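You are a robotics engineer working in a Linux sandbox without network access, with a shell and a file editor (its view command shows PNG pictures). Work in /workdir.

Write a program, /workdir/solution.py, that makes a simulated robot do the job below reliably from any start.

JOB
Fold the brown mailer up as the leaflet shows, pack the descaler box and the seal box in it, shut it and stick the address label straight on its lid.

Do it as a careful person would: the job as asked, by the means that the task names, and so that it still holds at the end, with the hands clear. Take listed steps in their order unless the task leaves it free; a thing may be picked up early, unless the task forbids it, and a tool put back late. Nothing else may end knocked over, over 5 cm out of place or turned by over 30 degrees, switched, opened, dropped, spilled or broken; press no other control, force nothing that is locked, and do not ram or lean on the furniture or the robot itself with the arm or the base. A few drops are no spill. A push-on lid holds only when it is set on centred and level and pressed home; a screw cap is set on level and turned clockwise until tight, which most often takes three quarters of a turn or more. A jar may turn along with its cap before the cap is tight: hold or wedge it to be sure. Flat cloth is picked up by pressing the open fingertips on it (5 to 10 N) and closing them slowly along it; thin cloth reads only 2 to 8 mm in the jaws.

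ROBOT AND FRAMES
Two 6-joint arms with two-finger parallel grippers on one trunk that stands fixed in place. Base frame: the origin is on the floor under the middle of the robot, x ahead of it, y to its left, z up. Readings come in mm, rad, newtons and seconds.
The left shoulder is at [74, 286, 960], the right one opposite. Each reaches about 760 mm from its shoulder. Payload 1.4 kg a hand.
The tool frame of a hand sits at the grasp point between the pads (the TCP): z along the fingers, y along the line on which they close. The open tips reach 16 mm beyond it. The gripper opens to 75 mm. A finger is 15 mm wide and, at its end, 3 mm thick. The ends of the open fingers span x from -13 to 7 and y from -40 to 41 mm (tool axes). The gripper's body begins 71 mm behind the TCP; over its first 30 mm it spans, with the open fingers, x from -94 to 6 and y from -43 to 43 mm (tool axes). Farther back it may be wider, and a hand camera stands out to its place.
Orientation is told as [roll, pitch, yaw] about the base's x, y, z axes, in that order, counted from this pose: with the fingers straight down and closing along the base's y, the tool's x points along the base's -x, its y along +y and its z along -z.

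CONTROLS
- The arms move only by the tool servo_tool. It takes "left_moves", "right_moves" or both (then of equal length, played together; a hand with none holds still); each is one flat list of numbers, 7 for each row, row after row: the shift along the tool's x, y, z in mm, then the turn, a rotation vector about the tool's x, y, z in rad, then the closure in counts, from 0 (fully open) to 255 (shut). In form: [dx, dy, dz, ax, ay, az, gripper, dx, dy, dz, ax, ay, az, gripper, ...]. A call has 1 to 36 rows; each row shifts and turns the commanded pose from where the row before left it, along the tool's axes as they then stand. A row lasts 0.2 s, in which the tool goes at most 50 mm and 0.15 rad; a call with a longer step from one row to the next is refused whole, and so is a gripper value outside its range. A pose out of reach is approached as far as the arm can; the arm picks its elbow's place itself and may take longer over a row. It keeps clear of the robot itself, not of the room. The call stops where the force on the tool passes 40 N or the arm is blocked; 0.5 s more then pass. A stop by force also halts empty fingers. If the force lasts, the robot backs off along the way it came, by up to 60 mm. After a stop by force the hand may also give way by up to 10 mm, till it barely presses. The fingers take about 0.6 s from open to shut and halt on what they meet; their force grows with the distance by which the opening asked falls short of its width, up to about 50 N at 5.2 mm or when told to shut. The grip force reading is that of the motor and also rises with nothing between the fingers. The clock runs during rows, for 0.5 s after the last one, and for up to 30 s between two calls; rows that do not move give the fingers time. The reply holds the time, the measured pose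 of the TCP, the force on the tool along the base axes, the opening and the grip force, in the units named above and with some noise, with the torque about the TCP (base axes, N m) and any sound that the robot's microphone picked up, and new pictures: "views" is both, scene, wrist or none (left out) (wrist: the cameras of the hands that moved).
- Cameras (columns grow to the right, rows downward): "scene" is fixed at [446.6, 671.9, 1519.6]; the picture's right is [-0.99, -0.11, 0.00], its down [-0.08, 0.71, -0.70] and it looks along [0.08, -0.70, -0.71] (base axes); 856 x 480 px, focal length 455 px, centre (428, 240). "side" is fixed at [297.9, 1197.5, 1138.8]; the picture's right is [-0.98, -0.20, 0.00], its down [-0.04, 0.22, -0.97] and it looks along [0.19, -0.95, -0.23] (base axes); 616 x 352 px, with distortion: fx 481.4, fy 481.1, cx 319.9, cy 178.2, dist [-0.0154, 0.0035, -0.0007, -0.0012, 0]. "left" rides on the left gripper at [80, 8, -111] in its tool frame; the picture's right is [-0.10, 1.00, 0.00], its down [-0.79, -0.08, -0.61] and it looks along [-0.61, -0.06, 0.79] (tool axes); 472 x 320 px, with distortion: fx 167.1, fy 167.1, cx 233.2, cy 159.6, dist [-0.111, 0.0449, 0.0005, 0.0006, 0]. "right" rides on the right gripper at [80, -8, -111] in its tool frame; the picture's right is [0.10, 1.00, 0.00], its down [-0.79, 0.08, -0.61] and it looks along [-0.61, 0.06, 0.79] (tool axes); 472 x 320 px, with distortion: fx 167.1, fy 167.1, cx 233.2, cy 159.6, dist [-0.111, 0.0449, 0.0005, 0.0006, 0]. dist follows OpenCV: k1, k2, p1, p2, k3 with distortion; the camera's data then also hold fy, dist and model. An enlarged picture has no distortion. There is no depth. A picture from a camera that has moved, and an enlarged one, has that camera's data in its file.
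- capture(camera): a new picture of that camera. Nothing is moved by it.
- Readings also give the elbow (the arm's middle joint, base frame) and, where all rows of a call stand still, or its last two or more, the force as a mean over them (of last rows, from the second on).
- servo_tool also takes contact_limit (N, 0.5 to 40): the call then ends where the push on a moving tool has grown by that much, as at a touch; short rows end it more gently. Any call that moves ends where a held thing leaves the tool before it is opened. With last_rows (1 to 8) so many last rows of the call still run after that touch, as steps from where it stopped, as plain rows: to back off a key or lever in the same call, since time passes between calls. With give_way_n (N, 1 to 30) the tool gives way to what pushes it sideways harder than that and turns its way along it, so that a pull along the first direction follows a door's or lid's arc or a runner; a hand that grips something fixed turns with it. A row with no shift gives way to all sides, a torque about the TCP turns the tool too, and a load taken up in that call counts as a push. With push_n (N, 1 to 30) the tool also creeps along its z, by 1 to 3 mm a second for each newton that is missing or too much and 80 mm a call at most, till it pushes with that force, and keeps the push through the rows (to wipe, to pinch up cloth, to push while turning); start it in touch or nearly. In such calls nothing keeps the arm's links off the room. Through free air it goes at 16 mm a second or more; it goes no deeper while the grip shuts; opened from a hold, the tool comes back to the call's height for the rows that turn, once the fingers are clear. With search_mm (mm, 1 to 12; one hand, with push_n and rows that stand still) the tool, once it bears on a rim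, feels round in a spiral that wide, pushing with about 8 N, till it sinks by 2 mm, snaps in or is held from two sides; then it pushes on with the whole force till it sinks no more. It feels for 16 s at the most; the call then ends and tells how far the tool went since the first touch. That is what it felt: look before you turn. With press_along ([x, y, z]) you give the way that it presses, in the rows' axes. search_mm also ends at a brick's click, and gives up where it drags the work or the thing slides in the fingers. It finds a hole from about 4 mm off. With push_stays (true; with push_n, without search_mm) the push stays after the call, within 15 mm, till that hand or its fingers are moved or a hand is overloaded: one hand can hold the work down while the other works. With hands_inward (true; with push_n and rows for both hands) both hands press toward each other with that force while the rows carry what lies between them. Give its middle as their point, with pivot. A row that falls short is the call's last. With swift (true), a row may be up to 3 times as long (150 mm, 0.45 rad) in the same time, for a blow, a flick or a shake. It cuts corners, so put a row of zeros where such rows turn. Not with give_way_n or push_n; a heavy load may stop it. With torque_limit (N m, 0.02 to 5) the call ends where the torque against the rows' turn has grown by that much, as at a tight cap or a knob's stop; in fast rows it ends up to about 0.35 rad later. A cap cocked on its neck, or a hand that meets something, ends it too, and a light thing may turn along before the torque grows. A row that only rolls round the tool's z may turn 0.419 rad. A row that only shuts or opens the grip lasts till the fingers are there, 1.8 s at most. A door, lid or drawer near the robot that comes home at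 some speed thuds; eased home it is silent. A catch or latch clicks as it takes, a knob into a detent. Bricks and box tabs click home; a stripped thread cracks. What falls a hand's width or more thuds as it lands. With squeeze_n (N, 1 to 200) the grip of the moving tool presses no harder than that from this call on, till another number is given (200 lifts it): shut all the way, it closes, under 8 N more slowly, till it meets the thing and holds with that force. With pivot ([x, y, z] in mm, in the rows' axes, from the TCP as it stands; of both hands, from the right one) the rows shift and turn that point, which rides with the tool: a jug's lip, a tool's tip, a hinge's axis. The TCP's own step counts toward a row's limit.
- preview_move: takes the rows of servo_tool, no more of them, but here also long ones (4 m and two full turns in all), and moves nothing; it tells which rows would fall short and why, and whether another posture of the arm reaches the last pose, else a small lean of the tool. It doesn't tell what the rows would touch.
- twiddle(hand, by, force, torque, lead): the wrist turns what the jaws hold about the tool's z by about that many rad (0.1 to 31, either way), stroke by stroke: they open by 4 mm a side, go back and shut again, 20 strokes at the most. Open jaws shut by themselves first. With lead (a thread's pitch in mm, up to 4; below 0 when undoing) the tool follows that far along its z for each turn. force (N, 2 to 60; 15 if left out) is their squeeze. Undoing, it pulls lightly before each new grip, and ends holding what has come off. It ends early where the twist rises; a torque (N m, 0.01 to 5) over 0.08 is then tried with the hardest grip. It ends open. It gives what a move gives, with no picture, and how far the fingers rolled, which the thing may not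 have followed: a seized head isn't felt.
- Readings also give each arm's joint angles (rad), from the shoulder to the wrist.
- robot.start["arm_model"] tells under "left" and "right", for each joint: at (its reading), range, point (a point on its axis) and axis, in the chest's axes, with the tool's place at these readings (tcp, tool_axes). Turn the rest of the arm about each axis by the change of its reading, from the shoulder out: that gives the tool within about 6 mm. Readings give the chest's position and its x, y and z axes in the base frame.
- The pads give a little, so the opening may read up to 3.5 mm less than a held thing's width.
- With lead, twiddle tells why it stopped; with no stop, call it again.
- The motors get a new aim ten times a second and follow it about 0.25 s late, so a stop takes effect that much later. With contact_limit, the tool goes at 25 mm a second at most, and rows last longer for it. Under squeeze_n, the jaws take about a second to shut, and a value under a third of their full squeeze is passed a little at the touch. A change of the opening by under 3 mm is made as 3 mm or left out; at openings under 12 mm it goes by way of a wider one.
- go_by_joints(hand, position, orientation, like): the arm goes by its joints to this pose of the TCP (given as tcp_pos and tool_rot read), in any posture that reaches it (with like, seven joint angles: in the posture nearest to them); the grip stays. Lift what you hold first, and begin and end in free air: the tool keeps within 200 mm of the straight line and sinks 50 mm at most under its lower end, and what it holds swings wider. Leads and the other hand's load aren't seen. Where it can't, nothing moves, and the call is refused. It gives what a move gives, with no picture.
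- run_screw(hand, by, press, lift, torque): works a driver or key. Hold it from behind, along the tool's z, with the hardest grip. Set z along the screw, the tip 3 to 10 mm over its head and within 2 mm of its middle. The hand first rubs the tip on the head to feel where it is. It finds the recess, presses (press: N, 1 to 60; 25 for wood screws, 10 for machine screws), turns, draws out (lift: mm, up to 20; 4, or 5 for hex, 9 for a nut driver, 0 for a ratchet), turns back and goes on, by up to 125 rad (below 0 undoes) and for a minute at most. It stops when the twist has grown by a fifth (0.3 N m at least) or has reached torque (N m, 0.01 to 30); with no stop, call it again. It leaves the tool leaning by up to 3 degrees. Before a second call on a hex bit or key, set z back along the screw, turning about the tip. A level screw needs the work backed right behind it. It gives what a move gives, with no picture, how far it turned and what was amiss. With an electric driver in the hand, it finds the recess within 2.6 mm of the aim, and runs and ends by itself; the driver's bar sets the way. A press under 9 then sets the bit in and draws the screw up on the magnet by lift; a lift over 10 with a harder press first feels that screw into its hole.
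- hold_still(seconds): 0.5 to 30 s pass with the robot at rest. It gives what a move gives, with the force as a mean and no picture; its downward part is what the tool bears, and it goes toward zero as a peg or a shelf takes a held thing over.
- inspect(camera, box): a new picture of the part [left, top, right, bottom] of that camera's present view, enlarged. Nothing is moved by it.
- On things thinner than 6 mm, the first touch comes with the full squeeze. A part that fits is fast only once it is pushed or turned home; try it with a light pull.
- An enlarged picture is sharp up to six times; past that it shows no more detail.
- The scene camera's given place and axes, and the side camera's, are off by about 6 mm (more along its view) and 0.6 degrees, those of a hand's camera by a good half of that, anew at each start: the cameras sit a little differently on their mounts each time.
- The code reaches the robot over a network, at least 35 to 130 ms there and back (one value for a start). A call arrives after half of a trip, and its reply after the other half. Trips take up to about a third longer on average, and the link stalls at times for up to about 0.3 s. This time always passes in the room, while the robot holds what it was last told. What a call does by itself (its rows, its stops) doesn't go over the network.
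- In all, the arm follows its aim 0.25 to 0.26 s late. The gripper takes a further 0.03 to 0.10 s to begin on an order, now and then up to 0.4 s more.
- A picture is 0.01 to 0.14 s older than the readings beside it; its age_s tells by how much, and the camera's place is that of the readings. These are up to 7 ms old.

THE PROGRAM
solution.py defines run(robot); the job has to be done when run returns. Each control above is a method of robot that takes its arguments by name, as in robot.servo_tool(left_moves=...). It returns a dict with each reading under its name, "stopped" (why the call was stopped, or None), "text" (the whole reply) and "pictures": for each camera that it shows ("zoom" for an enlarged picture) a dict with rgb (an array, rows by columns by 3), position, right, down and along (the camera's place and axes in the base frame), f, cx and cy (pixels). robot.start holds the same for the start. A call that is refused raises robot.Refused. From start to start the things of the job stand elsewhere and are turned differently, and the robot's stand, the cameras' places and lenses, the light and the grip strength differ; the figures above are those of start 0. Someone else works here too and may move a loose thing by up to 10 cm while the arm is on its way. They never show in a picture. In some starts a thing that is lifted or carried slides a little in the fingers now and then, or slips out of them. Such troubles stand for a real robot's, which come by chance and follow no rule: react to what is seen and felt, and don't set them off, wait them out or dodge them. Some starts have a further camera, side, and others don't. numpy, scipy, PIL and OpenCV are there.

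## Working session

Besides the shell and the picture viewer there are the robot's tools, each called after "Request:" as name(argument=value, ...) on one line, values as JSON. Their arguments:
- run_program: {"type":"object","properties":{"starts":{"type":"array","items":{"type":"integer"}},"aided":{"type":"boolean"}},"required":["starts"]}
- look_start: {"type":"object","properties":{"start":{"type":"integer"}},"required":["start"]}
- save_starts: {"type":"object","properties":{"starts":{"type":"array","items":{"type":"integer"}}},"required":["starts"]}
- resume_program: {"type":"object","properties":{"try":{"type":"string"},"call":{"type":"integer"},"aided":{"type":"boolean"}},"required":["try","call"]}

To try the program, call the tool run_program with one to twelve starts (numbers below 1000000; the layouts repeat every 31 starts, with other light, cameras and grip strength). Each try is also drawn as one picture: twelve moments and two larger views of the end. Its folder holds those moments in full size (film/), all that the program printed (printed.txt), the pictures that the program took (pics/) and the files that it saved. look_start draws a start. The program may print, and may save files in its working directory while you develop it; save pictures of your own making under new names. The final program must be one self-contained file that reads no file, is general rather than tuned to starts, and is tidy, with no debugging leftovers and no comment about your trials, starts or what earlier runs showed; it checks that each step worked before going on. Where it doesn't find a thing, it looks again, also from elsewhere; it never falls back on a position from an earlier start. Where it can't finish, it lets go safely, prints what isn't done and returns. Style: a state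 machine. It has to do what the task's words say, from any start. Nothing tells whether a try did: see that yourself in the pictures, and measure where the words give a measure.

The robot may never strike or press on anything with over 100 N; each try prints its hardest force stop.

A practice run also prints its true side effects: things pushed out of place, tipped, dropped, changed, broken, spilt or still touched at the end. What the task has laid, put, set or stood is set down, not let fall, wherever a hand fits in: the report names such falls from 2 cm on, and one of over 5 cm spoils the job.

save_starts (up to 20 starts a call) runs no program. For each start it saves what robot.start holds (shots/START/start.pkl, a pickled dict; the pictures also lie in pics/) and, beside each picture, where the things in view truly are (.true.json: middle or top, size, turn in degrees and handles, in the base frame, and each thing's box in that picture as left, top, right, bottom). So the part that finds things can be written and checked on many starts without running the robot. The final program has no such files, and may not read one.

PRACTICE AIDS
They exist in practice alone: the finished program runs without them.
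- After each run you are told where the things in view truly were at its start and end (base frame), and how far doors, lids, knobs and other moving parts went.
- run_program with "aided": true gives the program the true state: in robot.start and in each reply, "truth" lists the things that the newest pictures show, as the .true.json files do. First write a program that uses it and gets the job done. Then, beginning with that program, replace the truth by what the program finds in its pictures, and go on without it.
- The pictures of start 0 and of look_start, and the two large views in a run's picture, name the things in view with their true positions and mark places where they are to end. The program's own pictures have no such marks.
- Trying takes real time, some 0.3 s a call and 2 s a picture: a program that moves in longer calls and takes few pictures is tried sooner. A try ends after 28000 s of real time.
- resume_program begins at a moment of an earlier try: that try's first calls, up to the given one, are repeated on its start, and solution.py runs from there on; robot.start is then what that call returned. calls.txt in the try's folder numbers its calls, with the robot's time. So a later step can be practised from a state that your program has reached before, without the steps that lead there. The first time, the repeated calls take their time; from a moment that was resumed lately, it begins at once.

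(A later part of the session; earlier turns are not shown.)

```bash
cd /workdir && cat src/skills.py
```

```text
from seeing import *

# ---------------------------------------------------------------- what both hands know how to do

CREASE_MOMENT = 0.9  # N mm for each mm of a crease's length
LEAFLET_FOOT = vec(660, -10)  # the leaflet's easel takes up the table beyond this corner
U, V = X, Y
OTHER = {"left": "right", "right": "left"}
DETOURS = sorted((vec(aside, -lift, fold, lift - fold, 0, 0) for aside in (0, 0.3, 0.6) for lift in (0, 0.15, 0.3, 0.5, 0.75)
                  for fold in (0, 0.35, -0.3)), key=np.linalg.norm)


def leaning(along_u, along_v, flat_side):
    """Axes of a hand whose fingers point down and by so many degrees along u and v."""
    return tool_axes(vec(np.tan(np.radians(along_u)), np.tan(np.radians(along_v)), -1), flat_side)


def touching(point, axes, direction, gap=0.0, force=0.0, finger=None):
    """The goal in which the foremost part of the fingertips, or of the one on that side, meets a point and pushes."""
    sides = (-1, 1) if finger is None else (np.sign(axes[:, 1] @ finger),)
    corners = np.array([(x, s * (gap / 2 + y), TIP[2]) for x in (-7, 7) for s in sides for y in (0, 3)])
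    lead = corners @ axes.T @ direction
    weights = np.exp(lead - lead.max())
    return Goal(point, axes, gap, weights @ corners / weights.sum(), force * direction)


class Skills:
    def __init__(self, robot):
        self.hands = Hands(robot)
        self.eyes = Eyes(self.hands)
        self.mailer, self.held, self.at_work, self.calibrated = None, None, (), False
        self.parking = {side: min((vec(-SIGN[side] * heading, 0.0, 1.65, 1.35, np.pi / 2, 0) for heading in (0.8, 1.2, 1.6, 2.0)),
                                  key=lambda joints: self.eyes.share_hidden(arm_spheres(side, joints, OPEN))) for side in SIGN}

    def clearance(self, side, joints, gap, things):
        """The least distance of an arm from the robot, the table, the things on the board and the spheres given."""
        spheres = self.hands[side].spheres(joints, gap)
        beside_board = np.hypot(np.maximum(spheres[:, 1] - 30, 0), np.maximum(spheres[:, 2] - TABLE - 90, 0))
        return min(gap_to_trunk(spheres), gap_between(spheres, things),
                   (np.minimum(spheres[:, 2] - TABLE, beside_board) - spheres[:, 3]).min())

    def in_the_way(self, side):
        return np.vstack([self.hands[OTHER[side]].spheres()] + ([self.mailer.spheres()] if self.mailer else []))

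    def room(self, side, goals, blocks=(), things=None, slack=0.0):
        """The least room of an arm in any of the goals: to the robot, table, blocks and spheres,
        and, with some slack if given, to its own limits, at 100 mm a radian."""
        arm, least = self.hands[side], np.inf
        for goal in goals:
            joints = arm.joints_for(goal)
            miss = np.linalg.norm(arm.goal_at(joints).position - goal.position)
            least = min(least, 100 * min(joint_room(joints) - 0.06, np.sin(joints[4]) - 0.15) - miss + slack)
            if least < -12:
                break
            spheres = arm.spheres(joints, goal.gap)
            thick = spheres[spheres[:, 3] > 11]
            before_leaflet = np.maximum(LEAFLET_FOOT[0] + (thick[:, 2] - TABLE) / 2 - thick[:, 0], LEAFLET_FOOT[1] - thick[:, 1])
            least = min(least, gap_to_trunk(spheres) - 10, (np.minimum(thick[:, 2] - TABLE, before_leaflet) - thick[:, 3]).min(),
                        np.inf if things is None else gap_between(spheres, things) - 10,
                        *(block.gaps(thick).min() for block in blocks))
        return least

    def lookout(self, side, target, distance, unlike=None):
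        """Takes a hand to where its camera sees a point from above, if told so from another side than before, and gives that view;
        where it cannot get, the scene camera has to do."""
        ray, things, choices = about(Y, -12) @ Z, self.in_the_way(side), []
        for heading in range(0, 360, 30):
            for slant, bearing in [(0, 0)] + [(slant, bearing) for slant in (15, 30, 45) for bearing in range(0, 360, 45)]:
                tilt = about(vec(*polar(bearing), 0), slant)
                axes = tilt @ tool_axes(-Z, vec(*polar(heading), 0)) @ about(Y, 12)
                goal = Goal(target - distance * axes @ ray, axes, OPEN, CAMERA_PLACE[side])
                room = self.room(side, [goal])
                if room > 5:
                    room = min(room, self.clearance(side, self.hands[side].joints_for(goal), OPEN, things) - 15)
                novelty = 0 if unlike is None else min(30, np.degrees(np.arccos(np.clip(-tilt[:, 2] @ unit(target - unlike), -1, 1))))
                choices.append((min(room, 25) - slant / 3 + novelty / 2 - 100 * (room < 5), goal))
        merit, goal = max(choices, key=lambda choice: choice[0])
        if merit < -50:
            self.park(side)
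            return self.eyes.scene_view(target, distance)
        self.swing(side, goal.held_at(TIP))
        self.hands.wait()
        return self.eyes.hand_view(side)

    def swing(self, side, goal):
        """Takes a hand through free air, by way of the joints, with the least detour that keeps it clear."""
        arm, things = self.hands[side], self.in_the_way(side)
        if arm.adrift:
            self.hands.anchor(side)
        start, end, share = arm.joints_for(arm.goal), arm.joints_for(goal), np.linspace(0, 1, 13)[:, None]
        gap, best = max(arm.gap, goal.gap), (-np.inf, None)
        for detour in DETOURS:
            path = start + (end - start) * share + np.sin(np.pi * share) * detour * [-SIGN[side], 1, 1, 1, 1, 1]
            path[1:-1] = np.clip(path[1:-1], JOINT_LOW + 0.08, JOINT_HIGH - 0.08)
            gaps = np.array([self.clearance(side, joints, gap, things) for joints in path])
            spare = (gaps - np.minimum(20, np.minimum(gaps[0] + 60 * share, gaps[-1] + 60 * (1 - share))[:, 0] - 3)).min()
            best = max(best, (spare, path), key=lambda pair: pair[0])
            if spare >= 0:
                break
        arm.trim = np.zeros(6)
        count = 2 if abs(end - start).max() < 0.9 else 1
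        self.hands.move(speed=240, turn=42, **{side: [arm.goal_at(joints, gap=goal.gap) for joints in best[1][count:-1:count]] + [goal]})

    def park(self, *sides):
        for side in sides:
            if not self.parked(side):
                self.swing(side, self.hands[side].goal_at(self.parking[side], gap=0 if self.hands[side].loaded else OPEN))

    def parked(self, side):
        return abs(self.hands[side].joints - self.parking[side]).max() < 0.2

    def look(self, doubts=(), drift=8.0, least=0.2):
        """Measures where the mailer lies, and the creases in doubt, with every camera that may see it."""
        views = [self.eyes.scene_view(self.mailer.place(0, 30, 0), 300)] + [self.eyes.hand_view(side) for side in SIGN if not self.parked(side)]
        mailer, share, sure = fit_thing(views, self.mailer, dict(doubts), drift)
        self.note_look(views, mailer, share, sure)
        if share < least:
            raise Trouble("the mailer does not look as it should")
        self.mailer = mailer
        if self.held:
            self.note_hold(*self.held[:2])

    def lies_at(self, spot, within):
        return np.linalg.norm(self.mailer.place.origin - spot.origin) < within

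    def note_hold(self, side, spot):
        """Notes where a spot of the floor, and the mailer's heading, lie in the hand that holds it."""
        position, axes = self.hands[side].pose()
        self.held = side, spot, (self.mailer.place(spot) - position) @ axes, self.mailer.place.axes[:, 0] @ axes

    def follow(self):
        """Takes the mailer's place from the hand that holds it."""
        side, spot, point, heading = self.held
        position, axes = self.hands[side].pose()
        yaw = self.mailer.place.yaw + wrap(np.degrees(np.arctan2(*(axes @ heading)[1::-1])) - self.mailer.place.yaw)
        self.mailer.place = Frame(*(position + axes @ point - about(Z, yaw) @ spot)[:2], yaw)

    def pin(self, side, point, axes, force=14.0, way=None):
        """Presses the fingertips down on a point; they come from above and behind, or the way given."""
        hands, goal = self.hands, touching(point, axes, -Z, force=force)
        free = goal.but(force=(0, 0, 0))
        self.swing(side, free.shifted(90 * unit(Z - axes[:, 2]) if way is None else way))
        hands.move(speed=100, **{side: free.shifted(6 * Z)})
        hands.settle(side, within=2)
        hands.move(speed=25, **{side: goal.but(force=-1.5 * Z)})
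        hands.move(speed=80, **{side: goal})

    def drag(self, side, target):
        """Draws the mailer along with the hand that pins it."""
        arm, place = self.hands[side], self.mailer.place
        pinned = arm.goal.shifted(target - place.origin)
        self.hands.move(speed=80, **{side: [arm.goal.but(force=-6 * Z), pinned.but(force=2.6 * unit(target - place.origin) - 6 * Z)]})
        self.hands.settle(side, pressed=[Z], within=2)
        self.hands.move(**{side: pinned})
        self.mailer.place = Frame(*target[:2], place.yaw)

    def lift_off(self, side, way=None):
        """Takes the strain off an arm, sideways first, and draws the hand back."""
        arm = self.hands[side]
        free = Goal(*arm.pose(), arm.goal.gap, np.zeros(3)).held_at(arm.goal.at)
        way = 90 * unit(Z - free.axes[:, 2]) if way is None else way
        arm.trim = np.zeros(6)
        self.hands.move(speed=100, **{side: [free.but(force=Z * min(0, arm.goal.force[2]))] * 2 + [free, free.shifted(way)]})

    def let_go(self, side, gap=36, way=None):
        """Takes the strain off an arm, opens its fingers and draws it back: the way given, or else up and away."""
        arm = self.hands[side]
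        free = Goal(*arm.pose(), arm.goal.gap, np.zeros(3))
        other = self.hands[OTHER[side]].spheres()
        least = min(20, gap_between(arm.spheres(), other))

        def clear(way):
            return all(arm.reaches(goal) and gap_between(arm.spheres(arm.joints_for(goal)), other) > least - 3
                       for goal in (free.shifted(way / 3), free.shifted(way)))

        if way is None:
            ways = [78 * unit(Z - free.axes[:, 2]), -70 * free.axes[:, 2], 70 * Z, 60 * unit(SHOULDER[side] + 300 * Z - free.point)]
            way = next(filter(clear, ways), 0 * Z)
        arm.trim, arm.holding = np.zeros(6), arm.loaded
        self.hands.move(speed=80, **{side: free})
        self.hands.move(dwell=2, **{side: free.but(gap=gap)})
        self.hands.move(**{side: free.shifted(way, gap=gap)})

    def release(self):
        """The hand that holds the mailer lets it go."""
        held, self.held = self.held, None
        if held:
            self.let_go(held[0])

    def clear_hands(self):
        """Both hands let go of the mailer and go to rest; what one carries, it keeps."""
        for side, arm in self.hands.arms.items():
            if not self.parked(side) and not (self.held and self.held[0] == side):
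                self.let_go(side, 0 if arm.loaded else min(OPEN, arm.gap + 24))
        self.release()
        self.park("left", "right")

    def scoop(self, side, panel, edge, axes, degrees, push, gap=OPEN, follow=1.0, curl=0.0):
        """Lifts a panel off the table: the pad of one open finger presses against its edge and rises with it."""
        hands, place = self.hands, self.mailer.place
        _, hinge, outward, _ = PANELS[panel]
        hinge = place(*(vec(*edge) - outward[:2] * ((vec(*edge) - hinge) @ outward[:2])), CARD / 2)
        outward = place.axes @ outward
        lowest = touching(hinge, axes, -Z, gap).at
        at = vec(lowest[0], np.sign(axes[:, 1] @ outward) * gap / 2, TIP[2])
        goal = Goal(place(*edge, max(0, (axes @ (at - lowest))[2])), axes, gap, at)
        beside = goal.shifted(7 * outward)
        self.swing(side, beside.shifted(60 * unit(Z - axes[:, 2])))
        hands.move(speed=100, **{side: beside.shifted(8 * Z)})
        hands.settle(side, within=1.5)
        hands.move(speed=40, **{side: [beside.but(force=-3 * Z), goal.but(force=-3 * Z - push * outward)]})
        self.show("on edge", side)
        lift, crease = CREASE_MOMENT * crease_length(panel) / np.linalg.norm(goal.point - hinge), np.cross(outward, Z)
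        path = []
        for angle in np.linspace(0, degrees, 7)[1:]:
            turn = about(crease, angle)
            point = hinge + turn @ (goal.point - hinge) * (1 - curl * (angle / degrees) ** 2)
            force = turn @ ((1 + lift * min(1, angle / 15)) * Z - push * outward)
            path.append(goal.but(point=point, axes=about(crease, follow * angle) @ axes, force=force))
        hands.move(speed=200, turn=42, **{side: path})
        self.show("scooped", side)
        eased = hands[side].goal.but(force=(0, 0, 0))
        hands.move(speed=60, **{side: [eased, eased.shifted(turn @ (25 * outward + 10 * Z))]})

    def pushing(self, panel, spot, axes, angle, gap=0.0, off=0.0, finger=None):
        """The goal in which the fingertips hold a panel at an angle by a spot on its underside, or stand off from it."""
        _, hinge, outward, _ = PANELS[panel]
        turn, shift = Mailer(self.mailer.place, {**self.mailer.angles, panel: angle}).poses()[panel]
        force = 0.0 if off else CREASE_MOMENT * crease_length(panel) / ((vec(*spot) - hinge) @ outward[:2])
        return touching(turn @ vec(*spot, -off) + shift, axes, turn[:, 2], gap, force, finger)

    def calibration_goals(self, side, count):
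        """Postures, as unlike each other as can be, from which the hand's camera sees the blank."""
        arm, place, choices = self.hands[side], self.mailer.place, []
        dice = np.random.default_rng(0)
        for _ in range(100000):
            if len(choices) == 150:
                break
            point = place(dice.uniform(-170, 130), dice.uniform(-170, 200), dice.uniform(45, 130))
            axes = rotation(vec(dice.uniform(-0.9, 0.9), dice.uniform(-0.8, 0.3), 0)) @ about(Z, dice.uniform(-150, 150)) @ tool_axes(-Z, -X)
            goal = Goal(point, axes, OPEN)
            eye, look = goal.position + axes @ CAMERA_PLACE[side], axes @ CAMERA_AXES[side][:, 2]
            if look[2] > -0.55 or np.linalg.norm(eye + look * (TABLE - eye[2]) / look[2] - place(0, 50, 0)) > 150:
                continue
            joints = arm.joints_for(goal)
            spheres = arm_spheres(side, joints, OPEN)
            floor = TABLE + np.where(spheres[:, 1] < 90, 115, 35)
            if joint_room(joints) > 0.15 and gap_to_trunk(spheres) > 30 and (spheres[:, 2] - spheres[:, 3] > floor).all():
                choices.append((joints, goal))
        weight = vec(2, 1.5, 1, 1, 1.3, 0.5)
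        chosen = [min(choices, key=lambda choice: abs(choice[0][4] - np.pi / 2) + abs(choice[0][5]) - 2 * joint_room(choice[0]))]
        while len(chosen) < count:
            chosen.append(max(choices, key=lambda choice: min(np.linalg.norm((choice[0] - c[0]) * weight) for c in chosen)))
        return [chosen[0][1]] + [goal for _, goal in sorted(chosen[1:], key=lambda choice: choice[0][5])]

    def calibrate(self):
        """Measures the arms' and the cameras' errors against the flat blank."""
        hands, eyes = self.hands, self.eyes
        eyes.scene_error = np.zeros(6), eyes.scene.position
        for side in SIGN:
            hands[side].errors = np.zeros_like(hands[side].errors)
        scene = eyes.scene_view(self.mailer.place(0, 70, 0), 330)
        in_scene, _ = find_blank(scene.camera)
        place, sightings, mounts = in_scene, [], {}
        self.mailer = Mailer(place)
        for side in SIGN:
            arm, shots = hands[side], []
            goals = self.calibration_goals(side, 11)
            for goal in goals:
                self.swing(side, goal)
                hands.wait()
                camera = eyes.picture(side)
                shots.append((camera, joints_of_picture(arm, camera)))
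            self.park(side)
            brightest = shots[0][0].placed(np.zeros(3), np.eye(3))
            brightest.image = np.percentile([camera.image for camera, _ in shots], 75, axis=0)
            mounts[side] = fit_mount(side, brightest)
            if mounts[side] is None:
                raise Trouble(f"the {side} hand's fingers were not seen")
            hidden = hand_mask(in_hand(brightest, side, mounts[side]), OPEN)
            for camera, joints in shots:
                pivot = arm.pose_at(joints, arm.errors)[0]
                found = locate_camera(true_camera(arm, camera, joints, arm.errors), place, hidden, pivot)
                if found:
                    seen = found[0].placed(place.local(found[0].position), place.axes.T @ found[0].axes)
                    sightings.append((side, joints, place.local(pivot), seen, found[1]))
                    place, misses = fit_arms(hands, sightings, mounts, place)
            if sum(sighting[0] == side for sighting in sightings) < 7 or np.median(misses) > 2.5:
                raise Trouble(f"the {side} arm could not be measured against the blank")
        pivot, (after, _) = in_scene.origin, find_blank(eyes.scene_view(in_scene(0, 70, 0), 330).camera)
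        if np.linalg.norm(after.origin - pivot) > 6 or abs(after.yaw - in_scene.yaw) > 2:
            raise Trouble("the mailer was moved while the arms were measured")
        rough = np.r_[place.origin - pivot, 0, 0, np.radians(place.yaw - in_scene.yaw)]
        points, ways = blank_outline()
        moved = scene.camera.moved(rough, pivot)
        fit = fit_camera(moved, moved.warmth(), place(points), ways @ place.axes.T, place.origin,
                         vec(3, 3, 10, 0.012, 0.012, 0.005), (6, 4, 3, 2), scene.hidden | moved.dark(2))
        true, given = moved.moved(fit[0], place.origin), eyes.scene
        eyes.scene_error = np.r_[true.position - given.position, rotation_vector(true.axes @ scene.camera.axes.T @ rotation(eyes.scene_error[0][3:]))], given.position
        self.mailer, self.calibrated = Mailer(place), True
```

```bash
cd /workdir && sed -n 1,300p src/folding.py
```

```text
from skills import *

# ---------------------------------------------------------------- folding and shutting the mailer

TURNING_SPOT, WALL_SPOT = Frame(395, 280, 0), Frame(410, 235, 10)
ROLLING_SPOT, LEFT_SIDE_SPOT = Frame(388, 250, -78), Frame(410, 225, -84)
HOLD_DOWN, EAR_IS_IN = 15.0, 25.0
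PALM = vec(6, 0, -67)
EAR_KNOTS = (-36, 40, 100, 150)
EAR_STROKES = {  # how far back a right ear may stand and where it is touched; at each knot, the fingers' lean and where their flat side faces
    "back": (-46, (141, 96), ((-54, 20, 276), (-47, 25, 268), (-46, 42, 233), (-54, 55, 214))),
    "front": (-3, (136, -98), ((-46, 3, 249), (-46, 12, 249), (-46, 45, 249), (-62, 30, 249))),
}
LIFT_KNOTS = (20, 34, 46, 58, 66, 78)
LIFT_STROKE = (  # at each knot, the fingers' lean along u and v, their opening, and the share of the force that goes toward the crease
    (18, 56, 68, 0), (28, 49, 60, 0), (34, 42, 51, 0), (36, 36, 44, 0), (36, 49, 42, 0.2), (36, 58, 42, 0.3))
ROLL = (  # the inner and the outer fingertip, and the force, each outward and upward
    ((180, 88), (207, 72), (0, 0)), ((150, 105), (187, 77), (-1, 0)), ((105, 120), (150, 73), (-1.5, 0)),
    ((63, 108), (116, 55), (-2, -1.5)), ((45, 85), (99, 40), (-2, -3)), ((42, 64), (99, 38), (-1, -2.5)),
    ((48, 40), (99, 30), (-1, -2)), ((54, 20), (99, 20), (-1, -2)), ((56, 8), (99, 9), (-1, -2)))
TUCK = (  # the lid's and the flap's angle, the fingers' lean and slack, and the force backward and downward
    (42, 78, 0, 20, 1.3, 1.6), (46, 92, 3, 10, 2.2, 2), (48, 106, 10, 5, 2.8, 2), (50, 118, 18, 3, 3, 1.8),
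    (58, 118, 26, 2, 2.4, 2.2), (66, 120, 33, 2, 2, 2.6), (72, 124, 36, 2, 1.5, 3))
ROLL_ANEW = (((125, 98), (162, 36), (0, 0)), ((100, 102), (135, 42), (-1, 0)), ((65, 100), (108, 42), (-2, -1))) + ROLL[4:]


class Folding(Skills):
    def __init__(self, robot):
        super().__init__(robot)
        self.clicks_before, self.fixtures = {}, []

    def find_blank(self):
        """Looks for the flat mailer with the scene camera, and failing that with a hand's."""
        self.park("left", "right")
        for side, spot in ((None, None), ("left", (430, 200)), ("right", (430, 0)), ("left", (400, 350))):
            view = self.lookout(side, vec(*spot, TABLE), 400) if side else self.eyes.scene_view()
            place, score = find_blank(view.camera)
            self.park("left", "right")
            if score > 0.45:
                self.mailer = Mailer(place)
                return
        raise Trouble("the flat mailer was not found")

    def slide_blank(self, target):
        self.pin("left", self.mailer.place(0, 0, CARD), tool_axes(-Z, -X), force=6)
        self.drag("left", target.origin)
        self.lift_off("left")

    def turn_blank(self, yaw, spot, way):
        """The right hand pins the middle of the floor and the left one pushes a spot of the blank's edge round it."""
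        hands, place = self.hands, self.mailer.place
        outward = unit((place.origin - SHOULDER["right"]) * [1, 1, 0])
        self.pin("right", place(0, 0, CARD), tool_axes(1.1 * outward - Z, np.cross(outward, Z)), force=6)

        def on_edge(frame, off=0.0, force=0.0):
            point, push = frame(spot - off * way), frame.axes @ way
            away = (point - SHOULDER["left"]) * [1, 1, 0]
            axes = tool_axes(unit(away) * np.clip((np.linalg.norm(away) - 380) / 350, 0, 1) - Z, -away)
            goal = touching(point, axes, -Z, force=3)
            return goal.shifted(-push * (push @ axes @ (touching(point, axes, push).at - goal.at)), force=goal.force + force * push)

        self.pin("left", on_edge(place, 10).point, on_edge(place, 10).axes, force=3)
        frames = [Frame(*place.origin[:2], angle) for angle in np.linspace(place.yaw, yaw, 2 + int(abs(yaw - place.yaw) / 8))]
        hands.move(speed=80, left=[on_edge(frame, force=3) for frame in frames])
        hands.settle("left", pressed=[Z], within=3)
        self.show("turned", "left", "right")
        self.lift_off("left")
        self.lift_off("right")
        self.mailer.place = frames[-1]

    def wall_pusher(self, panel, across, radius, lean):
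        """The goals in which a fingertip pushes a wall over; its lean and its distance from the crease go by the angle."""
        def pushing(angle, force=0.0, off=0.0):
            spot = across, PANELS[panel][2][1] * (HALF_DEPTH + radius(angle))
            goal = self.pushing(panel, spot, self.mailer.place.axes @ lean(angle), angle, off=off)
            return goal.but(force=force * unit(goal.force)) if force else goal

        return pushing

    def crush(self, force, rest):
        """Presses a folded-over wall down till the left fingertip has sunk to a share of its height."""
        arm, heights = self.hands["left"], []
        for share in (0.55, 0.8, 0.95) + (1,) * 13:
            self.hands.press(dwell=2, left=share * force)
            heights.append(arm.point(arm.goal.at)[2] - TABLE - CARD)
            self.show(f"press {share} {self.mailer.place.local(arm.point(arm.goal.at)).round()}", "left")
            if heights[-1] < rest * heights[0]:
                break

    def raise_back_wall(self):
        """Lifts the lid's edge, slips a finger under it up to the back wall, and presses that wall over toward the floor."""
        hands, place = self.hands, self.mailer.place
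        self.swing("left", Goal(place(0, FLAP_EDGE + 30, 110), place.axes @ leaning(0, -5, -U), OPEN))
        self.pin("right", place(0, 2, CARD), place.axes @ leaning(33, 28, -U), force=9)
        hands.move(right=hands["right"].goal.but(force=place.axes @ vec(0, 1.5, -11)))
        if self.mailer.point("flap", 0, FLAP_EDGE)[2] < TABLE + 25:
            self.scoop("left", "back", (0, FLAP_EDGE), place.axes @ leaning(0, -5, -U), 44, 4.5, curl=0.04)
            self.mailer.angles.update(lid=12)
            self.look({"flap": 10, "lid": 15, "back": 5})
        if self.mailer.point("flap", 0, FLAP_EDGE)[2] < TABLE + 9:
            raise Trouble("the lid was not lifted off the table")
        place = self.mailer.place

        def wedge(radius, degrees, askew, lean, force=(0, 0, 0)):
            along, up = polar(degrees)
            return Goal(place(0, HALF_DEPTH + radius * along, radius * up), place.axes @ about(Z, askew) @ leaning(0, -lean, -U), force=place.axes @ force)

        hands.move(left=[wedge(280, 30, 20, 20), wedge(265, 6, 25, 42), wedge(255, 2, 25, 45), wedge(205, 3, 22, 50),
                         wedge(185, 20, 18, 52), wedge(165, 48, 10, 55)])
        hands.move(speed=100, left=[wedge(110, 38, 5, 58), wedge(82, 12, 0, 58)])
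        hands.settle("left", within=2)
        hands.move(speed=60, left=[wedge(70, 3, 0, 58, (0, 0, -1)), wedge(50, 3, 0, 58, (0, -2, -1))])
        pushing = self.wall_pusher("back", 0, lambda angle: np.interp(angle, (100, 130), (52, 60)),
                                   lambda angle: leaning(0, -np.interp(angle, (110, 135, 150), (58, 46, 22)), -U))
        for angle, force in ((20, 4), (45, 4), (75, 4), (100, 5), (120, 7), (135, 9)):
            hands.track("left", [pushing(angle, force)])
            self.show(f"push {angle}", "left")
        hands.press(left=place.axes @ vec(0, -2.5, -9))
        self.lift_off("right", place.axes @ vec(-20, -130, 70))
        self.park("right")
        self.show("unpinned", "left")
        hands.move(left=hands["left"].goal.but(axes=pushing(150).axes))
        self.crush(place.axes @ vec(0, -7.5, -30), 0.47)
        hands.move(speed=100, left=[pushing(150, 10), pushing(135, 3)] + [pushing(angle, off=2) for angle in (115, 90, 70)])
        self.lift_off("left", place.axes @ vec(0, 75, 0))
        self.mailer.angles.update({"back": 90, "lid": -10, "left back ear": -36, "right back ear": -36})
        self.mailer.place = place.moved(*-25 * place.axes[:2, 1], 0)
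        self.look({"back": 20, "lid": 15, "flap": 10}, 20)

    def wedge_front_wall(self):
        """The left hand tips the mailer by its lid, so that a right finger gets under the front wall."""
        hands, place = self.hands, self.mailer.place
        axes, flap = place.axes, self.mailer.poses()["flap"][0]
        grip = self.mailer.gripping("flap", (0, 268), 0.5 * U, 50)
        self.swing("left", grip.shifted(75 * flap[:, 1]))
        hands.settle("left", within=2)
        hands.move(left=grip)
        self.close_on("left", grip, squeeze=25)
        shift = vec(0, 295 - place.origin[1], 0)
        self.mailer.place = place = place.moved(*shift[:2], 0)
        down = grip.shifted(shift, gap=0)
        hands.move(speed=80, left=[grip.shifted(10 * Z, gap=0), down.turned(place(-120, 0, 0), about(axes[:, 1], -10)).shifted(6 * Z)])
        hands.settle("left", within=3)
        self.show("lifted", "left")

        def wedge(v):
            return touching(place(-24, v, 1), axes @ leaning(8, 58, -U), -Z, OPEN)

        self.swing("right", wedge(-145).shifted(70 * Z))
        hands.move(right=wedge(-142).shifted(2 * Z))
        hands.settle("right", within=2)
        hands.move(speed=60, right=wedge(-108).but(force=axes @ vec(0, 1, -1)))
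        self.show("under", "right")
        hands.move(speed=60, left=down)
        hands["left"].holding = False
        hands.move(dwell=3, left=down.but(gap=50))
        hands.move(left=down.shifted(70 * flap[:, 1], gap=50))
        self.look({"front": 10, "back": 5, "lid": 5}, 15)

    def pin_floor(self):
        if not self.hands["left"].goal.force.any():
            place = self.mailer.place
            self.pin("left", place(28, 13, CARD), place.axes @ leaning(0, 4, -U), force=18, way=place.axes @ vec(0, -48, 170))
            self.show("pinned", "left", "right")

    def lift_front_wall(self):
        """With the floor pinned, the right finger's pad lifts the front wall by its edge, and its tip then pushes it past upright.
        It does so in short strokes that each end eased, and their force goes by how readily the wall follows."""
        hands, arm, place = self.hands, self.hands["right"], self.mailer.place
        self.pin_floor()

        def lifting(angle, stage, force=0.0, off=0.0):
            along_u, along_v, gap, inward = (np.interp(stage, LIFT_KNOTS, values) for values in zip(*LIFT_STROKE))
            goal = self.pushing("front", (-24, -HALF_DEPTH - 51), place.axes @ leaning(along_u, along_v, -U), angle, gap, off, -Z)
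            along, up = polar(angle)
            return goal.but(force=force * place.axes @ vec(0, up + inward * along, along - inward * up))

        angle, stage, force = 10, 0, 4.0
        for _ in range(24):
            stage = max(stage + 3, angle + 10)
            strokes = [lifting(angle + 10, stage, less) for less in np.arange(force, 0.5, -0.25)]
            goal = min(strokes, key=lambda goal: max(arm.strain(goal), MOST_LIFT))
            hands.move(speed=80, turn=25, right=[strokes[0]] * 3 + [goal])
            arm.correct([goal.force], gain=0.5)
            _, v, height = place.local(arm.point(goal.at))
            reached = np.degrees(np.arctan2(height, -HALF_DEPTH - v))
            angle, force = reached, np.clip(force + (angle + 8 - reached) / 12, 3, 8)
            self.show(f"lift {angle:.0f} {stage:.0f} {force:.1f}", "right")
            if angle > 90:
                break
        arm.trim, rest = np.zeros(6), lifting(angle / 2, 100, off=3)
        hands.move(right=[lifting(0.75 * angle, 100, 2), rest, rest.shifted(-50 * rest.axes[:, 2])])
        self.mailer.angles["front"] = angle / 2
        self.look({"front": 10}, 6)

    def overfold_front_wall(self):
        """With the floor pinned, the shut right fingers push the front wall so far over that it springs back to nearly upright."""
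        hands, start = self.hands, self.mailer.angles["front"]
        self.pin_floor()
        pushing = self.wall_pusher("front", -24, lambda angle: 53,
                                   lambda angle: leaning(np.interp(angle, (40, 120), (8, 32)), np.interp(angle, (70, 130), (58, 45)), -U))
        ready = pushing(start, off=7)
        behind = ready.shifted(-45 * ready.axes[:, 2])
        if self.parked("right"):
            self.swing("right", behind.shifted(40 * Z))
        hands.move(dwell=2, right=behind)
        hands.settle("right", within=3, tries=2)
        hands.move(right=ready)
        hands.settle("right", within=2)
        self.show("again", "right")
        for angle, force in ((70, 2), (90, 4), (110, 5.5), (128, 6.5), (138, 8)):
            hands.track("right", [pushing(angle, force)])
            self.show(f"push {angle}", "right")
        hands["right"].trim = np.zeros(6)
        hands.move(speed=80, right=[pushing(128, 3)] + [pushing(angle, off=2) for angle in (110, 90, 72, 60)])
        self.lift_off("right", self.mailer.place.axes @ vec(-20, -40, 90))
        self.lift_off("left", 110 * Z)
        self.mailer.angles.update({"front": 73, "left front ear": -3, "right front ear": -3})
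        self.look({"front": 20, "back": 6, "lid": 8}, 12)

    def close_on(self, side, goal, least=1.2, squeeze=40):
        self.hands.move(dwell=5, options={"squeeze_n": squeeze}, **{side: goal.but(gap=0)})
        if self.hands[side].gap < least:
            raise Trouble(f"the {side} hand closed on nothing")
        self.hands[side].holding = True

    def take_over(self, side, grip, way, least, spot):
        """A hand comes down along a wall and closes on it; the hand that held the mailer till then lets go."""
        self.swing(side, grip.shifted(1.6 * way))
        self.hands.move(speed=100, **{side: grip.shifted(way)})
        self.hands.settle(side, within=1.5)
        self.hands.move(speed=80, **{side: grip})
        self.hands.settle(side, within=1.5)
        self.close_on(side, grip, least)
        self.release()
        self.note_hold(side, spot)

    def hold_front(self, across, skew):
        """The left hand takes the front wall, unless it holds the mailer already, and sets that wall upright."""
        if self.held and self.held[0] == "left":
            return
        mailer, spot = self.mailer, vec(across, -HALF_DEPTH, 0)
        grip = mailer.gripping("front", (across, -103), skew * U, 36)
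        self.take_over("left", grip, -50 * mailer.poses()["front"][0][:, 1], 1.2, spot)
        turn = about(mailer.place.axes[:, 0], mailer.angles["front"] - 90)
        self.hands.move(speed=60, left=grip.turned(mailer.point("front", *spot[:2]), turn, gap=0))
        mailer.angles["front"] = 90
        self.note_hold("left", spot)

    def hold_side(self, side):
        """A hand takes the rolled wall on its side, unless it holds the mailer already."""
        if not (self.held and self.held[0] == side):
            place, spot = self.mailer.place, SIGN[side] * 95 * U
            self.take_over(side, Goal(place(spot + vec(0, -10, 25)), place.axes @ leaning(0, 36, -V), 34), 55 * Z, 6, spot)

    def carry(self, target, press=HOLD_DOWN, helped=False, within=20.0):
        """The hand that holds the mailer sets it in a place, unless it lies there, and presses it on the table; the other may go along."""
        hands, place, side = self.hands, self.mailer.place, self.held[0]
        goals = {side: hands[side].goal.but(force=(0, 0, 0))}
        if helped:
            goals[OTHER[side]] = hands[OTHER[side]].goal
        shift, turn = target.origin - place.origin, target.yaw - place.yaw
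        if self.lies_at(target, within) and abs(turn) < within / 4:
            return hands.move(speed=60, **{side: goals[side].but(force=-press * Z)})
        places = [place.moved(*shift[:2] * t, turn * t).raised(5) for t in np.linspace(0, 1, 2 + int(abs(turn) / 15))]
        self.mailer.place = target
        hands.move(speed=100, turn=30, **{hand: [goal.carried(place, there) for there in places] for hand, goal in goals.items()})
        hands.settle(side, within=1.5)
        goals[side] = goals[side].but(force=-press * Z)
        hands.move(speed=40, **{hand: goal.carried(place, target) for hand, goal in goals.items()})
        self.show("set down", side)

    def fold_ears(self, side):
        self.look({"back": 5, "lid": 5, f"{side} back ear": 8, f"{side} front ear": 8})
        self.fold_ear(side, "back")
        self.fold_ear(side, "front")

    def ears_are_in(self, side):
        """An ear that still stands out shows against the table; one that is in hardly shows at all."""
        ears = f"{side} back ear", f"{side} front ear"
        self.look({"back": 8, "lid": 4, **dict.fromkeys(ears, 45)})
        folded = [ear for ear in ears if self.mailer.angles[ear] > EAR_IS_IN]
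        self.mailer.angles.update(dict.fromkeys(folded, 83))
        return len(folded) == 2

    def fold_ear(self, side, wall, most=150):
        """Sweeps an ear round with the closed fingertips, so far that it springs back to about square."""
        hands, s, ear = self.hands, SIGN[side], f"{side} {wall} ear"
        start, (u, v), leans = EAR_STROKES[wall]

        def pushing(angle, off=0.0):
            along_u, along_v, facing = (np.interp(angle, EAR_KNOTS, values) for values in zip(*leans))
            axes = self.mailer.place.axes @ leaning(s * along_u, along_v, vec(*polar(facing), 0) * [s, 1, 1])
            return self.pushing(ear, (s * u, v - (angle - 60) / 20 * (wall == "back")), axes, angle, off=off)

        self.follow()
        ready = pushing(start, 14)
        beside = ready.shifted(self.mailer.place.axes @ vec(s * 12, 10, 4) * (wall == "back"))
        self.swing(side, ready.shifted(-70 * ready.axes[:, 2] + 15 * Z))
        hands.move(speed=100, **{side: beside.shifted(-35 * ready.axes[:, 2])})
```

```bash
cd /workdir && sed -n 300,600p src/folding.py
```

```text
        hands.move(speed=100, **{side: beside.shifted(-35 * ready.axes[:, 2])})
        hands.settle(side, within=2)
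        hands.move(speed=100, **{side: [beside, ready]})
        self.show("ready", side)
        for angles in np.array_split(np.linspace(start, most, 14), 5):
            self.follow()
            hands.move(speed=70, **{side: [pushing(angle) for angle in angles]})
            hands[side].correct(gain=0.5)
            self.show(f"ear {angles[-1]:.0f}", side)
        hands.settle(side, within=1.5, tries=2)
        self.show("most", side)
        hands.move(speed=80, **{side: [pushing(angle, 2) for angle in (most - 15, 105, 85)]})
        self.lift_off(side, -70 * hands[side].goal.axes[:, 2])
        self.mailer.angles[ear] = 0.54 * most

    def raise_side(self, side, target=None):
        """Scoops up a side's inner wall, grips it, and draws the outer wall up by it while the mailer slides to the target."""
        hands, holder, s = self.hands, OTHER[side], SIGN[side]
        self.follow()
        down, place, skew, inner = hands[holder].goal, self.mailer.place, 0.65 * V, f"{side} inner"

        def folded(outer, rolled):
            return self.mailer.folded({f"{side} outer": outer, f"{side} rim": rolled / 2, inner: rolled / 2})

        outward, axes = s * place.axes[:, 0], folded(8, 54).gripping(inner, (0, 0), skew).axes

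        def on_edge(angle, gap, off=0.0):
            along, up = polar(angle)
            force = min(1.6, angle / 15) * (along * Z - up * outward) - 1.5 * along * (along * outward + up * Z)
            return Goal(place(s * (164 + (66 + off) * along), -8, 14 - 4 * up + 66 * up), axes, gap,
                        vec(0, np.sign(axes[:, 1] @ outward) * gap / 2, 6), 0 * Z if off else force)

        self.swing(side, on_edge(0, 60, 14).shifted(60 * Z))
        rolled = self.mailer.angles[f"{holder} outer"] > 45
        lifted = place.raised(8, vec(-s * (HALF_WIDTH if rolled else SIDE_EDGE), 0, 0), about(V, -(2.2 if rolled else 1.5) * s))
        hands.move(speed=80, **{side: on_edge(0, 60, 14), holder: down.carried(place, lifted, force=Z)})
        hands.settle(side, within=2)
        self.show("beside", side, holder)
        hands.move(speed=40, **{side: on_edge(0, 60, -5)})
        hands[side].correct([Z], gain=0.5)
        hands.move(speed=40, **{side: [on_edge(4, 60, -5), on_edge(14, 60)]})
        self.show("on edge", side, holder)
        hands.move(speed=60, **{side: on_edge(30, 60), holder: down})
        for angle, gap in ((30, 60), (45, 50), (60, 40), (68, 30)):
            hands.track(side, [on_edge(angle, gap)])
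            self.show(f"scooped {angle}", side, holder)

        def pulling(outer, rolled, gap=0.0, force=0.0):
            state = folded(outer, rolled)
            return state.gripping(inner, (214 * s, -8), skew, gap).but(force=force * state.poses()[f"{side} outer"][0][:, 2])

        self.follow()
        hands.track(side, [pulling(5, 57, 26)])
        hands.settle(side, within=2)
        self.show("round", side)
        self.close_on(side, pulling(5, 57))
        self.show("gripped", side)
        hands[side].trim = np.zeros(6)
        hands.move(speed=60, **{side: [pulling(20, 48, force=1.5), pulling(35, 38, force=2)]})
        self.show("pulled", side, holder)
        if target:
            self.carry(target, helped=True)
            self.show("carried", side, holder)
        for outer, rolled in ((55, 25), (75, 12), (88, 2), (96, -4)):
            self.follow()
            hands.move(speed=60, **{side: pulling(outer, rolled, force=1.5 + outer / 60)})
            turn = folded(outer, rolled).poses()[f"{side} outer"][0]
            hands[side].correct([turn[:, 0], turn[:, 1]], gain=0.6)
            self.show(f"outer {outer}", side, holder)
            if np.linalg.norm(hands[side].miss()[:3]) > 45:
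                break
        hands[side].trim = np.zeros(6)
        hands.move(speed=80, **{side: [pulling(75, 12, force=1), pulling(55, 25)]})
        hands[side].holding = False
        hands.move(dwell=2, **{side: pulling(55, 25, 40)})
        hands.move(**{side: pulling(55, 25, 40).shifted(50 * Z)})
        self.mailer = folded(45, 20)
        self.look({f"{side} outer": 20, f"{side} rim": 10, "back": 5})

    def stand_back_wall(self, side):
        """Turns the back wall quite upright by its folded ear, which would else hold the side's rim up."""
        hands, place = self.hands, self.mailer.place
        grip = Goal(place(SIGN[side] * 99, 35, 45), place.axes @ leaning(0, 43, -V), 36)
        self.swing(side, grip.shifted(60 * Z))
        hands.move(**{side: grip.shifted(30 * Z)})
        hands.settle(side, within=2)
        hands.move(speed=80, **{side: grip})
        hands.settle(side, within=2, tries=2)
        self.close_on(side, grip, -np.inf, 30)
        self.show("ear", side)
        drawn = grip.turned(place(0, HALF_DEPTH, 0), about(place.axes[:, 0], np.clip(96 - self.mailer.angles["back"], 7, 17)))
        hands.move(speed=40, dwell=2, **{side: drawn.shifted(-3 * SIGN[side] * place.axes[:, 0], gap=0, force=place.axes @ vec(0, -1.5, -1.5))})
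        self.show("stood", side)
        self.let_go(side, 30, 70 * Z)
        self.mailer.angles["back"] = 90

    def straddling(self, side, inner, outer, force=(0, 0)):
        """The goal with the fingers across a side wall; each tip, and the force, is given outward and upward."""
        s, place = SIGN[side], self.mailer.place
        span = np.subtract(outer, inner)
        along, lean = (np.interp(inner[1], (8, 60), values) for values in ((11, 4), (36, 33)))
        axes = place.axes @ about(V, s * np.degrees(np.arctan2(-span[1], span[0]))) @ leaning(0, lean, -V)
        gap = np.linalg.norm(span)
        at = TIP - Y * gap / 2 * np.sign(axes[:, 1] @ place.axes[:, 0] * s)
        return Goal(place(s * inner[0], along, inner[1]), axes, gap, at, place.axes @ vec(s * force[0], 0, force[1]))

    def roll_side(self, side):
        """One finger holds the outer wall up while the other rolls the inner wall over and down, and then draws it home."""
        hands, outward = self.hands, SIGN[side] * self.mailer.place.axes[:, 0]
        self.clicks_before.setdefault(side, hands.heard.count("click"))
        if self.mailer.angles[f"{side} rim"] + self.mailer.angles[f"{side} inner"] < 60:
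            if self.mailer.angles["back"] < 88 or side == "right":
                self.stand_back_wall(side)
            start, path = self.straddling(side, (205, 80), (232, 67)), ROLL
        else:
            start, path = self.straddling(side, (150, 96), (185, 34)), ROLL_ANEW
        self.swing(side, start.shifted(60 * Z))
        hands.move(**{side: start})
        hands.settle(side, within=2)
        for inner, outer, force in path:
            hands.track(side, [self.straddling(side, inner, outer, force)], pressed=[outward] if outer[0] < 100 else ())
            self.show(f"roll {inner}", side)
        self.mailer.angles.update({f"{side} outer": 60, f"{side} rim": 55, f"{side} inner": 65})
        hands.settle(side, pressed=[outward], within=1.5, tries=2)
        self.show("low", side)
        for inner in (65, 74, 82):
            hands.move(speed=40, dwell=1, options={"squeeze_n": 30}, **{side: self.straddling(side, (inner, 8), (99, 8 + (99 - inner) / 20), (-1, -1))})
            self.show(f"close {inner}", side)
        self.seat_tabs(side)
        self.mailer.angles.update({f"{side} {part}": 90 for part in ("outer", "rim", "inner", "front ear", "back ear")})
        self.look({"lid": 5, f"{side} outer": 20})
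        if self.mailer.angles[f"{side} outer"] < 75:
            raise Trouble(f"the {side} wall has sprung open")
        self.mailer.angles[f"{side} outer"] = 90

    def seat_tabs(self, side):
        """A pinch at the wall's foot brings the tabs over their slots; they sink when the fingers only guide it and the palm presses the rim."""
        hands, arm, s, place = self.hands, self.hands[side], SIGN[side], self.mailer.place
        pinch = self.straddling(side, (94, 8), (95, 8)).but(gap=0)
        hands.move(speed=60, dwell=4, options={"squeeze_n": 35}, **{side: pinch})
        self.mailer.place = place = place.moved(*(place.local(arm.point())[0] - s * 95.3) * place.axes[:2, 0], 0)
        self.note_hold(*self.held[:2])
        self.show(f"pinched {place.local(arm.point()).round()}", side, OTHER[side])
        arm.trim = np.zeros(6)
        hands.move(dwell=2, **{side: pinch.but(point=arm.point(pinch.at), gap=16)})
        palm = Goal(place(s * 95.3, -40, WALL + 5), place.axes @ leaning(0, 46, -V), 16, PALM)
        hands.move(speed=60, **{side: palm})
        for gap in (9.2, 9.0, 9.5, 8.6, 9.2, 8.0, 9.8):
            hands.move(dwell=6, **{side: palm.but(gap=gap)})
            self.show(f"shut {gap} g{arm.gap}", side)
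            for goal in (palm.but(force=-8 * Z, gap=gap), palm.but(force=-14 * Z, gap=gap), palm.but(force=-14 * Z)):
                if hands.heard.count("click") < self.clicks_before[side] + 2:
                    hands.move(speed=80, dwell=3, **{side: goal})
                    self.show(f"palm {goal.force[2]} g{arm.gap} {hands.heard.count('click')}", side)
            if hands.heard.count("click") >= self.clicks_before[side] + 2:
                self.lift_off(side, 6 * Z)
                return self.let_go(side, 30, 60 * Z)
            hands.move(speed=100, **{side: palm})
        raise Trouble(f"the {side} tabs did not click")

    def crease(self, side, holding, states, rest):
        """Takes a free panel between the fingers, bends it through the states, and lets it go where it rests."""
        hands, grip = self.hands, holding(self.mailer, 0.0).but(gap=40, force=(0, 0, 0))
        self.swing(side, grip.shifted(-75 * grip.axes[:, 2]))
        hands.move(**{side: grip.shifted(-40 * grip.axes[:, 2])})
        hands.settle(side, within=2)
        hands.move(speed=80, **{side: grip})
        hands.settle(side, within=2, tries=2)
        self.close_on(side, grip)
        self.show("gripped", side)
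        for share, state in enumerate(states, 1):
            hands.track(side, [holding(self.mailer.folded(state), share / len(states))])
            self.show(f"bend {list(state.values())}", side, OTHER[side])
        hands[side].trim = np.zeros(6)
        half = {name: (rest[name] + states[-1][name]) / 2 for name in rest}
        hands.move(speed=80, **{side: [holding(self.mailer.folded(state), share).but(force=(0, 0, 0)) for state, share in ((half, 0.8), (rest, 0.6))]})
        self.mailer.angles.update(rest)
        self.let_go(side, 34, -70 * hands[side].goal.axes[:, 2])

    def fold_wing(self, side):
        wing = f"{side} wing"
        self.look({"lid": 8, wing: 5})
        if self.mailer.angles[wing] < 38:
            self.crease_wing(side)
        self.pinch_wing(side)
        self.look({"lid": 8, wing: 20})

    def crease_wing(self, side):
        s, wing = SIGN[side], f"{side} wing"

        def holding(state, share):
            return state.gripping(wing, (s * 131, 207), -0.7 * V, flat_side=-V)

        self.follow()
        self.crease(side, holding, [{wing: angle} for angle in (30, 60, 88, 110)], {wing: 55})

    def pinch_wing(self, side, most=168.0):
        """One finger sweeps a creased wing over while the other goes behind the lid; closing folds it nearly flat."""
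        hands, s, wing, radius = self.hands, SIGN[side], f"{side} wing", 42
        start = self.mailer.angles[wing]

        def pinching(angle, off=0.0):
            lid = self.mailer.poses()["lid"][0]
            gap = radius * polar(max(angle, 90))[1] + np.interp(angle, (105, 145, most), (16, 3, 0))
            goal = self.pushing(wing, (s * (WING_HINGE + radius), 207), lid @ tool_axes(-s * U - 0.58 * V, s * U), angle, gap, off, lid[:, 2])
            return goal.but(force=np.interp(angle, (start, 110, 125, most), (0, 1.2, 1.2, 0.4)) * np.linalg.norm(goal.force) * -s * lid[:, 0])

        self.follow()
        ready = pinching(start, 14)
        self.swing(side, ready.shifted(-70 * ready.axes[:, 2]))
        hands.move(**{side: ready.shifted(-30 * ready.axes[:, 2])})
        hands.settle(side, within=2)
        hands.move(speed=80, **{side: [ready, pinching(start)]})
        for angle in (start + 14, start + 28, 98, 112, 126, 140, 154):
            self.follow()
            hands.track(side, [pinching(angle)])
            self.show(f"sweep {angle:.0f}", side, OTHER[side])
        self.follow()
        hands.move(dwell=3, **{side: pinching(most)})
        self.show(f"pinched {hands[side].gap}", side, OTHER[side])
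        hands[side].trim = np.zeros(6)
        clear = pinching(most).held_at(np.zeros(3)).shifted(26 * self.mailer.poses()["lid"][0][:, 2], gap=OPEN, force=(0, 0, 0))
        hands.move(speed=80, **{side: [pinching(145), pinching(125), clear]})
        hands.move(**{side: clear.shifted(-110 * clear.axes[:, 2])})
        self.mailer.angles[wing] = 0.54 * most

    def lean_lid(self):
        """The underside of the fingers bears on the lid's top edge and draws it forward, so that the wings enter."""
        hands, place = self.hands, self.mailer.place

        def bearing(angle, off=0.0):
            state, axes = self.mailer.folded({"lid": angle}), place.axes @ leaning(0, max(48, angle), -V)
            lid = state.poses()["lid"][0]
            return Goal(state.point("lid", 0, FLAP_HINGE + 1.5, 0) - off * axes[:, 0], axes, 40, vec(7, 0, -2),
                        0 * Z if off else 1.3 * lid[:, 2] - 2.5 * lid[:, 1])

        start = self.mailer.angles["lid"]
        self.swing("left", bearing(start, 50))
        hands.move(left=bearing(start, 12))
        hands.settle("left", within=2)
        for angles in np.array_split(np.linspace(start, 56, 12), 4):
            hands.move(speed=60, left=[bearing(angle) for angle in angles])
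            self.show(f"lean {angles[-1]:.0f}", "left")
        hands.move(speed=80, left=[bearing(45).but(force=(0, 0, 0)), bearing(30, 5), bearing(25, 50)])
        self.mailer.angles["lid"] = 30
        self.park("left")
        self.look({"lid": 15, "flap": 15})

    def tuck_lid(self):
        """With the right hand behind the box, one left finger folds the flap in while the other leads the lid down."""
        hands, place = self.hands, self.mailer.place
        stops = [touching(place(70, HALF_DEPTH + 13 + lean / 5, 0), place.axes @ leaning(steep, lean, -V), -Z)
                 for lean in (0, 4, 8, 12, 16) for steep in (-42, -35, -49)]
        stop = max(stops, key=lambda stop: min(8, self.room("right", [stop, stop.shifted(70 * unit(Z - stop.axes[:, 2]))], self.fixtures)))
        self.pin("right", stop.point, stop.axes, force=9, way=70 * unit(Z - stop.axes[:, 2]))
        self.show("backstop", "right")

        def straddling(lid, flap, lean, slack=0.0, back=0.0, down=0.0, off=0.0):
            state, axes = self.mailer.folded({"lid": lid, "flap": flap}), place.axes @ about(U, lean) @ leaning(18, 0, -U)
            backward = np.sign(axes[:, 1] @ place.axes[:, 1])
            spot, inward = state.point("flap", 34, FLAP_HINGE + 45, -off), state.poses()["lid"][0][:, 2]
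            gap = min(OPEN, slack + backward * (state.point("lid", 0, FLAP_HINGE, 0) - spot) @ inward / (axes[:, 1] @ inward))
            return Goal(spot, axes, gap, TIP + vec(7, -backward * gap / 2, 0), place.axes @ vec(0, back, -down))

        def pressing(lid, lean, gap, force):
            state, axes = self.mailer.folded({"lid": lid}), place.axes @ about(U, lean) @ leaning(18, 0, -U)
            return Goal(state.point("lid", 34, FLAP_HINGE - 52, 0), axes, gap, TIP + vec(7, gap / 2 * np.sign(axes[:, 1] @ place.axes[:, 1]), 0), -force * Z)

        lid, flap = self.mailer.angles["lid"], self.mailer.angles["flap"]
        ready = straddling(lid, flap, 8, OPEN, off=8)
        self.swing("left", ready.shifted(40 * Z))
        hands.move(left=ready)
        hands.settle("left", within=2)
        for angle, *rest in ((29, flap + 10, 4, OPEN, 0.3, 0.7), *TUCK):
            hands.track("left", [straddling(max(angle, lid + 2), *rest)], speed=40)
            self.show(f"tuck {angle:.0f} {rest[0]:.0f}", "left", "right")
        for state in ((73, 22, 57, 4.5), (75, 6, 57, 4.5), (78, 3, OPEN, 4.5), (90, 3, OPEN, 5), (90, 3, OPEN, 10)):
            hands.move(speed=40, dwell=1, left=pressing(*state))
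            self.show(f"pressed {state}", "left")
        self.lift_off("left", 110 * Z)
        self.lift_off("right")
        self.mailer.angles.update(lid=90, flap=90)
        self.park("left", "right")
        self.look({"lid": 25}, 12)
        if self.mailer.angles["lid"] < 82:
            self.mailer.angles["flap"] = 60
            self.look({"lid": 15, "flap": 25})

    def crease_flap(self, side):
        def holding(state, share):
            goal = state.gripping("flap", (0, 288), -SIGN[side] * np.tan(np.radians(62 - 10 * share)) * U)
            return goal.but(force=-2 * state.poses()["lid"][0][:, 2])

        self.look({"lid": 8, "flap": 5})
        states = [{"lid": lid, "flap": flap} for lid, flap in ((-18, 35), (-32, 70), (-40, 96), (-44, 116))]
        self.crease(side, holding, states, {"lid": -15, "flap": 55})
        self.look({"lid": 10, "flap": 20})
```

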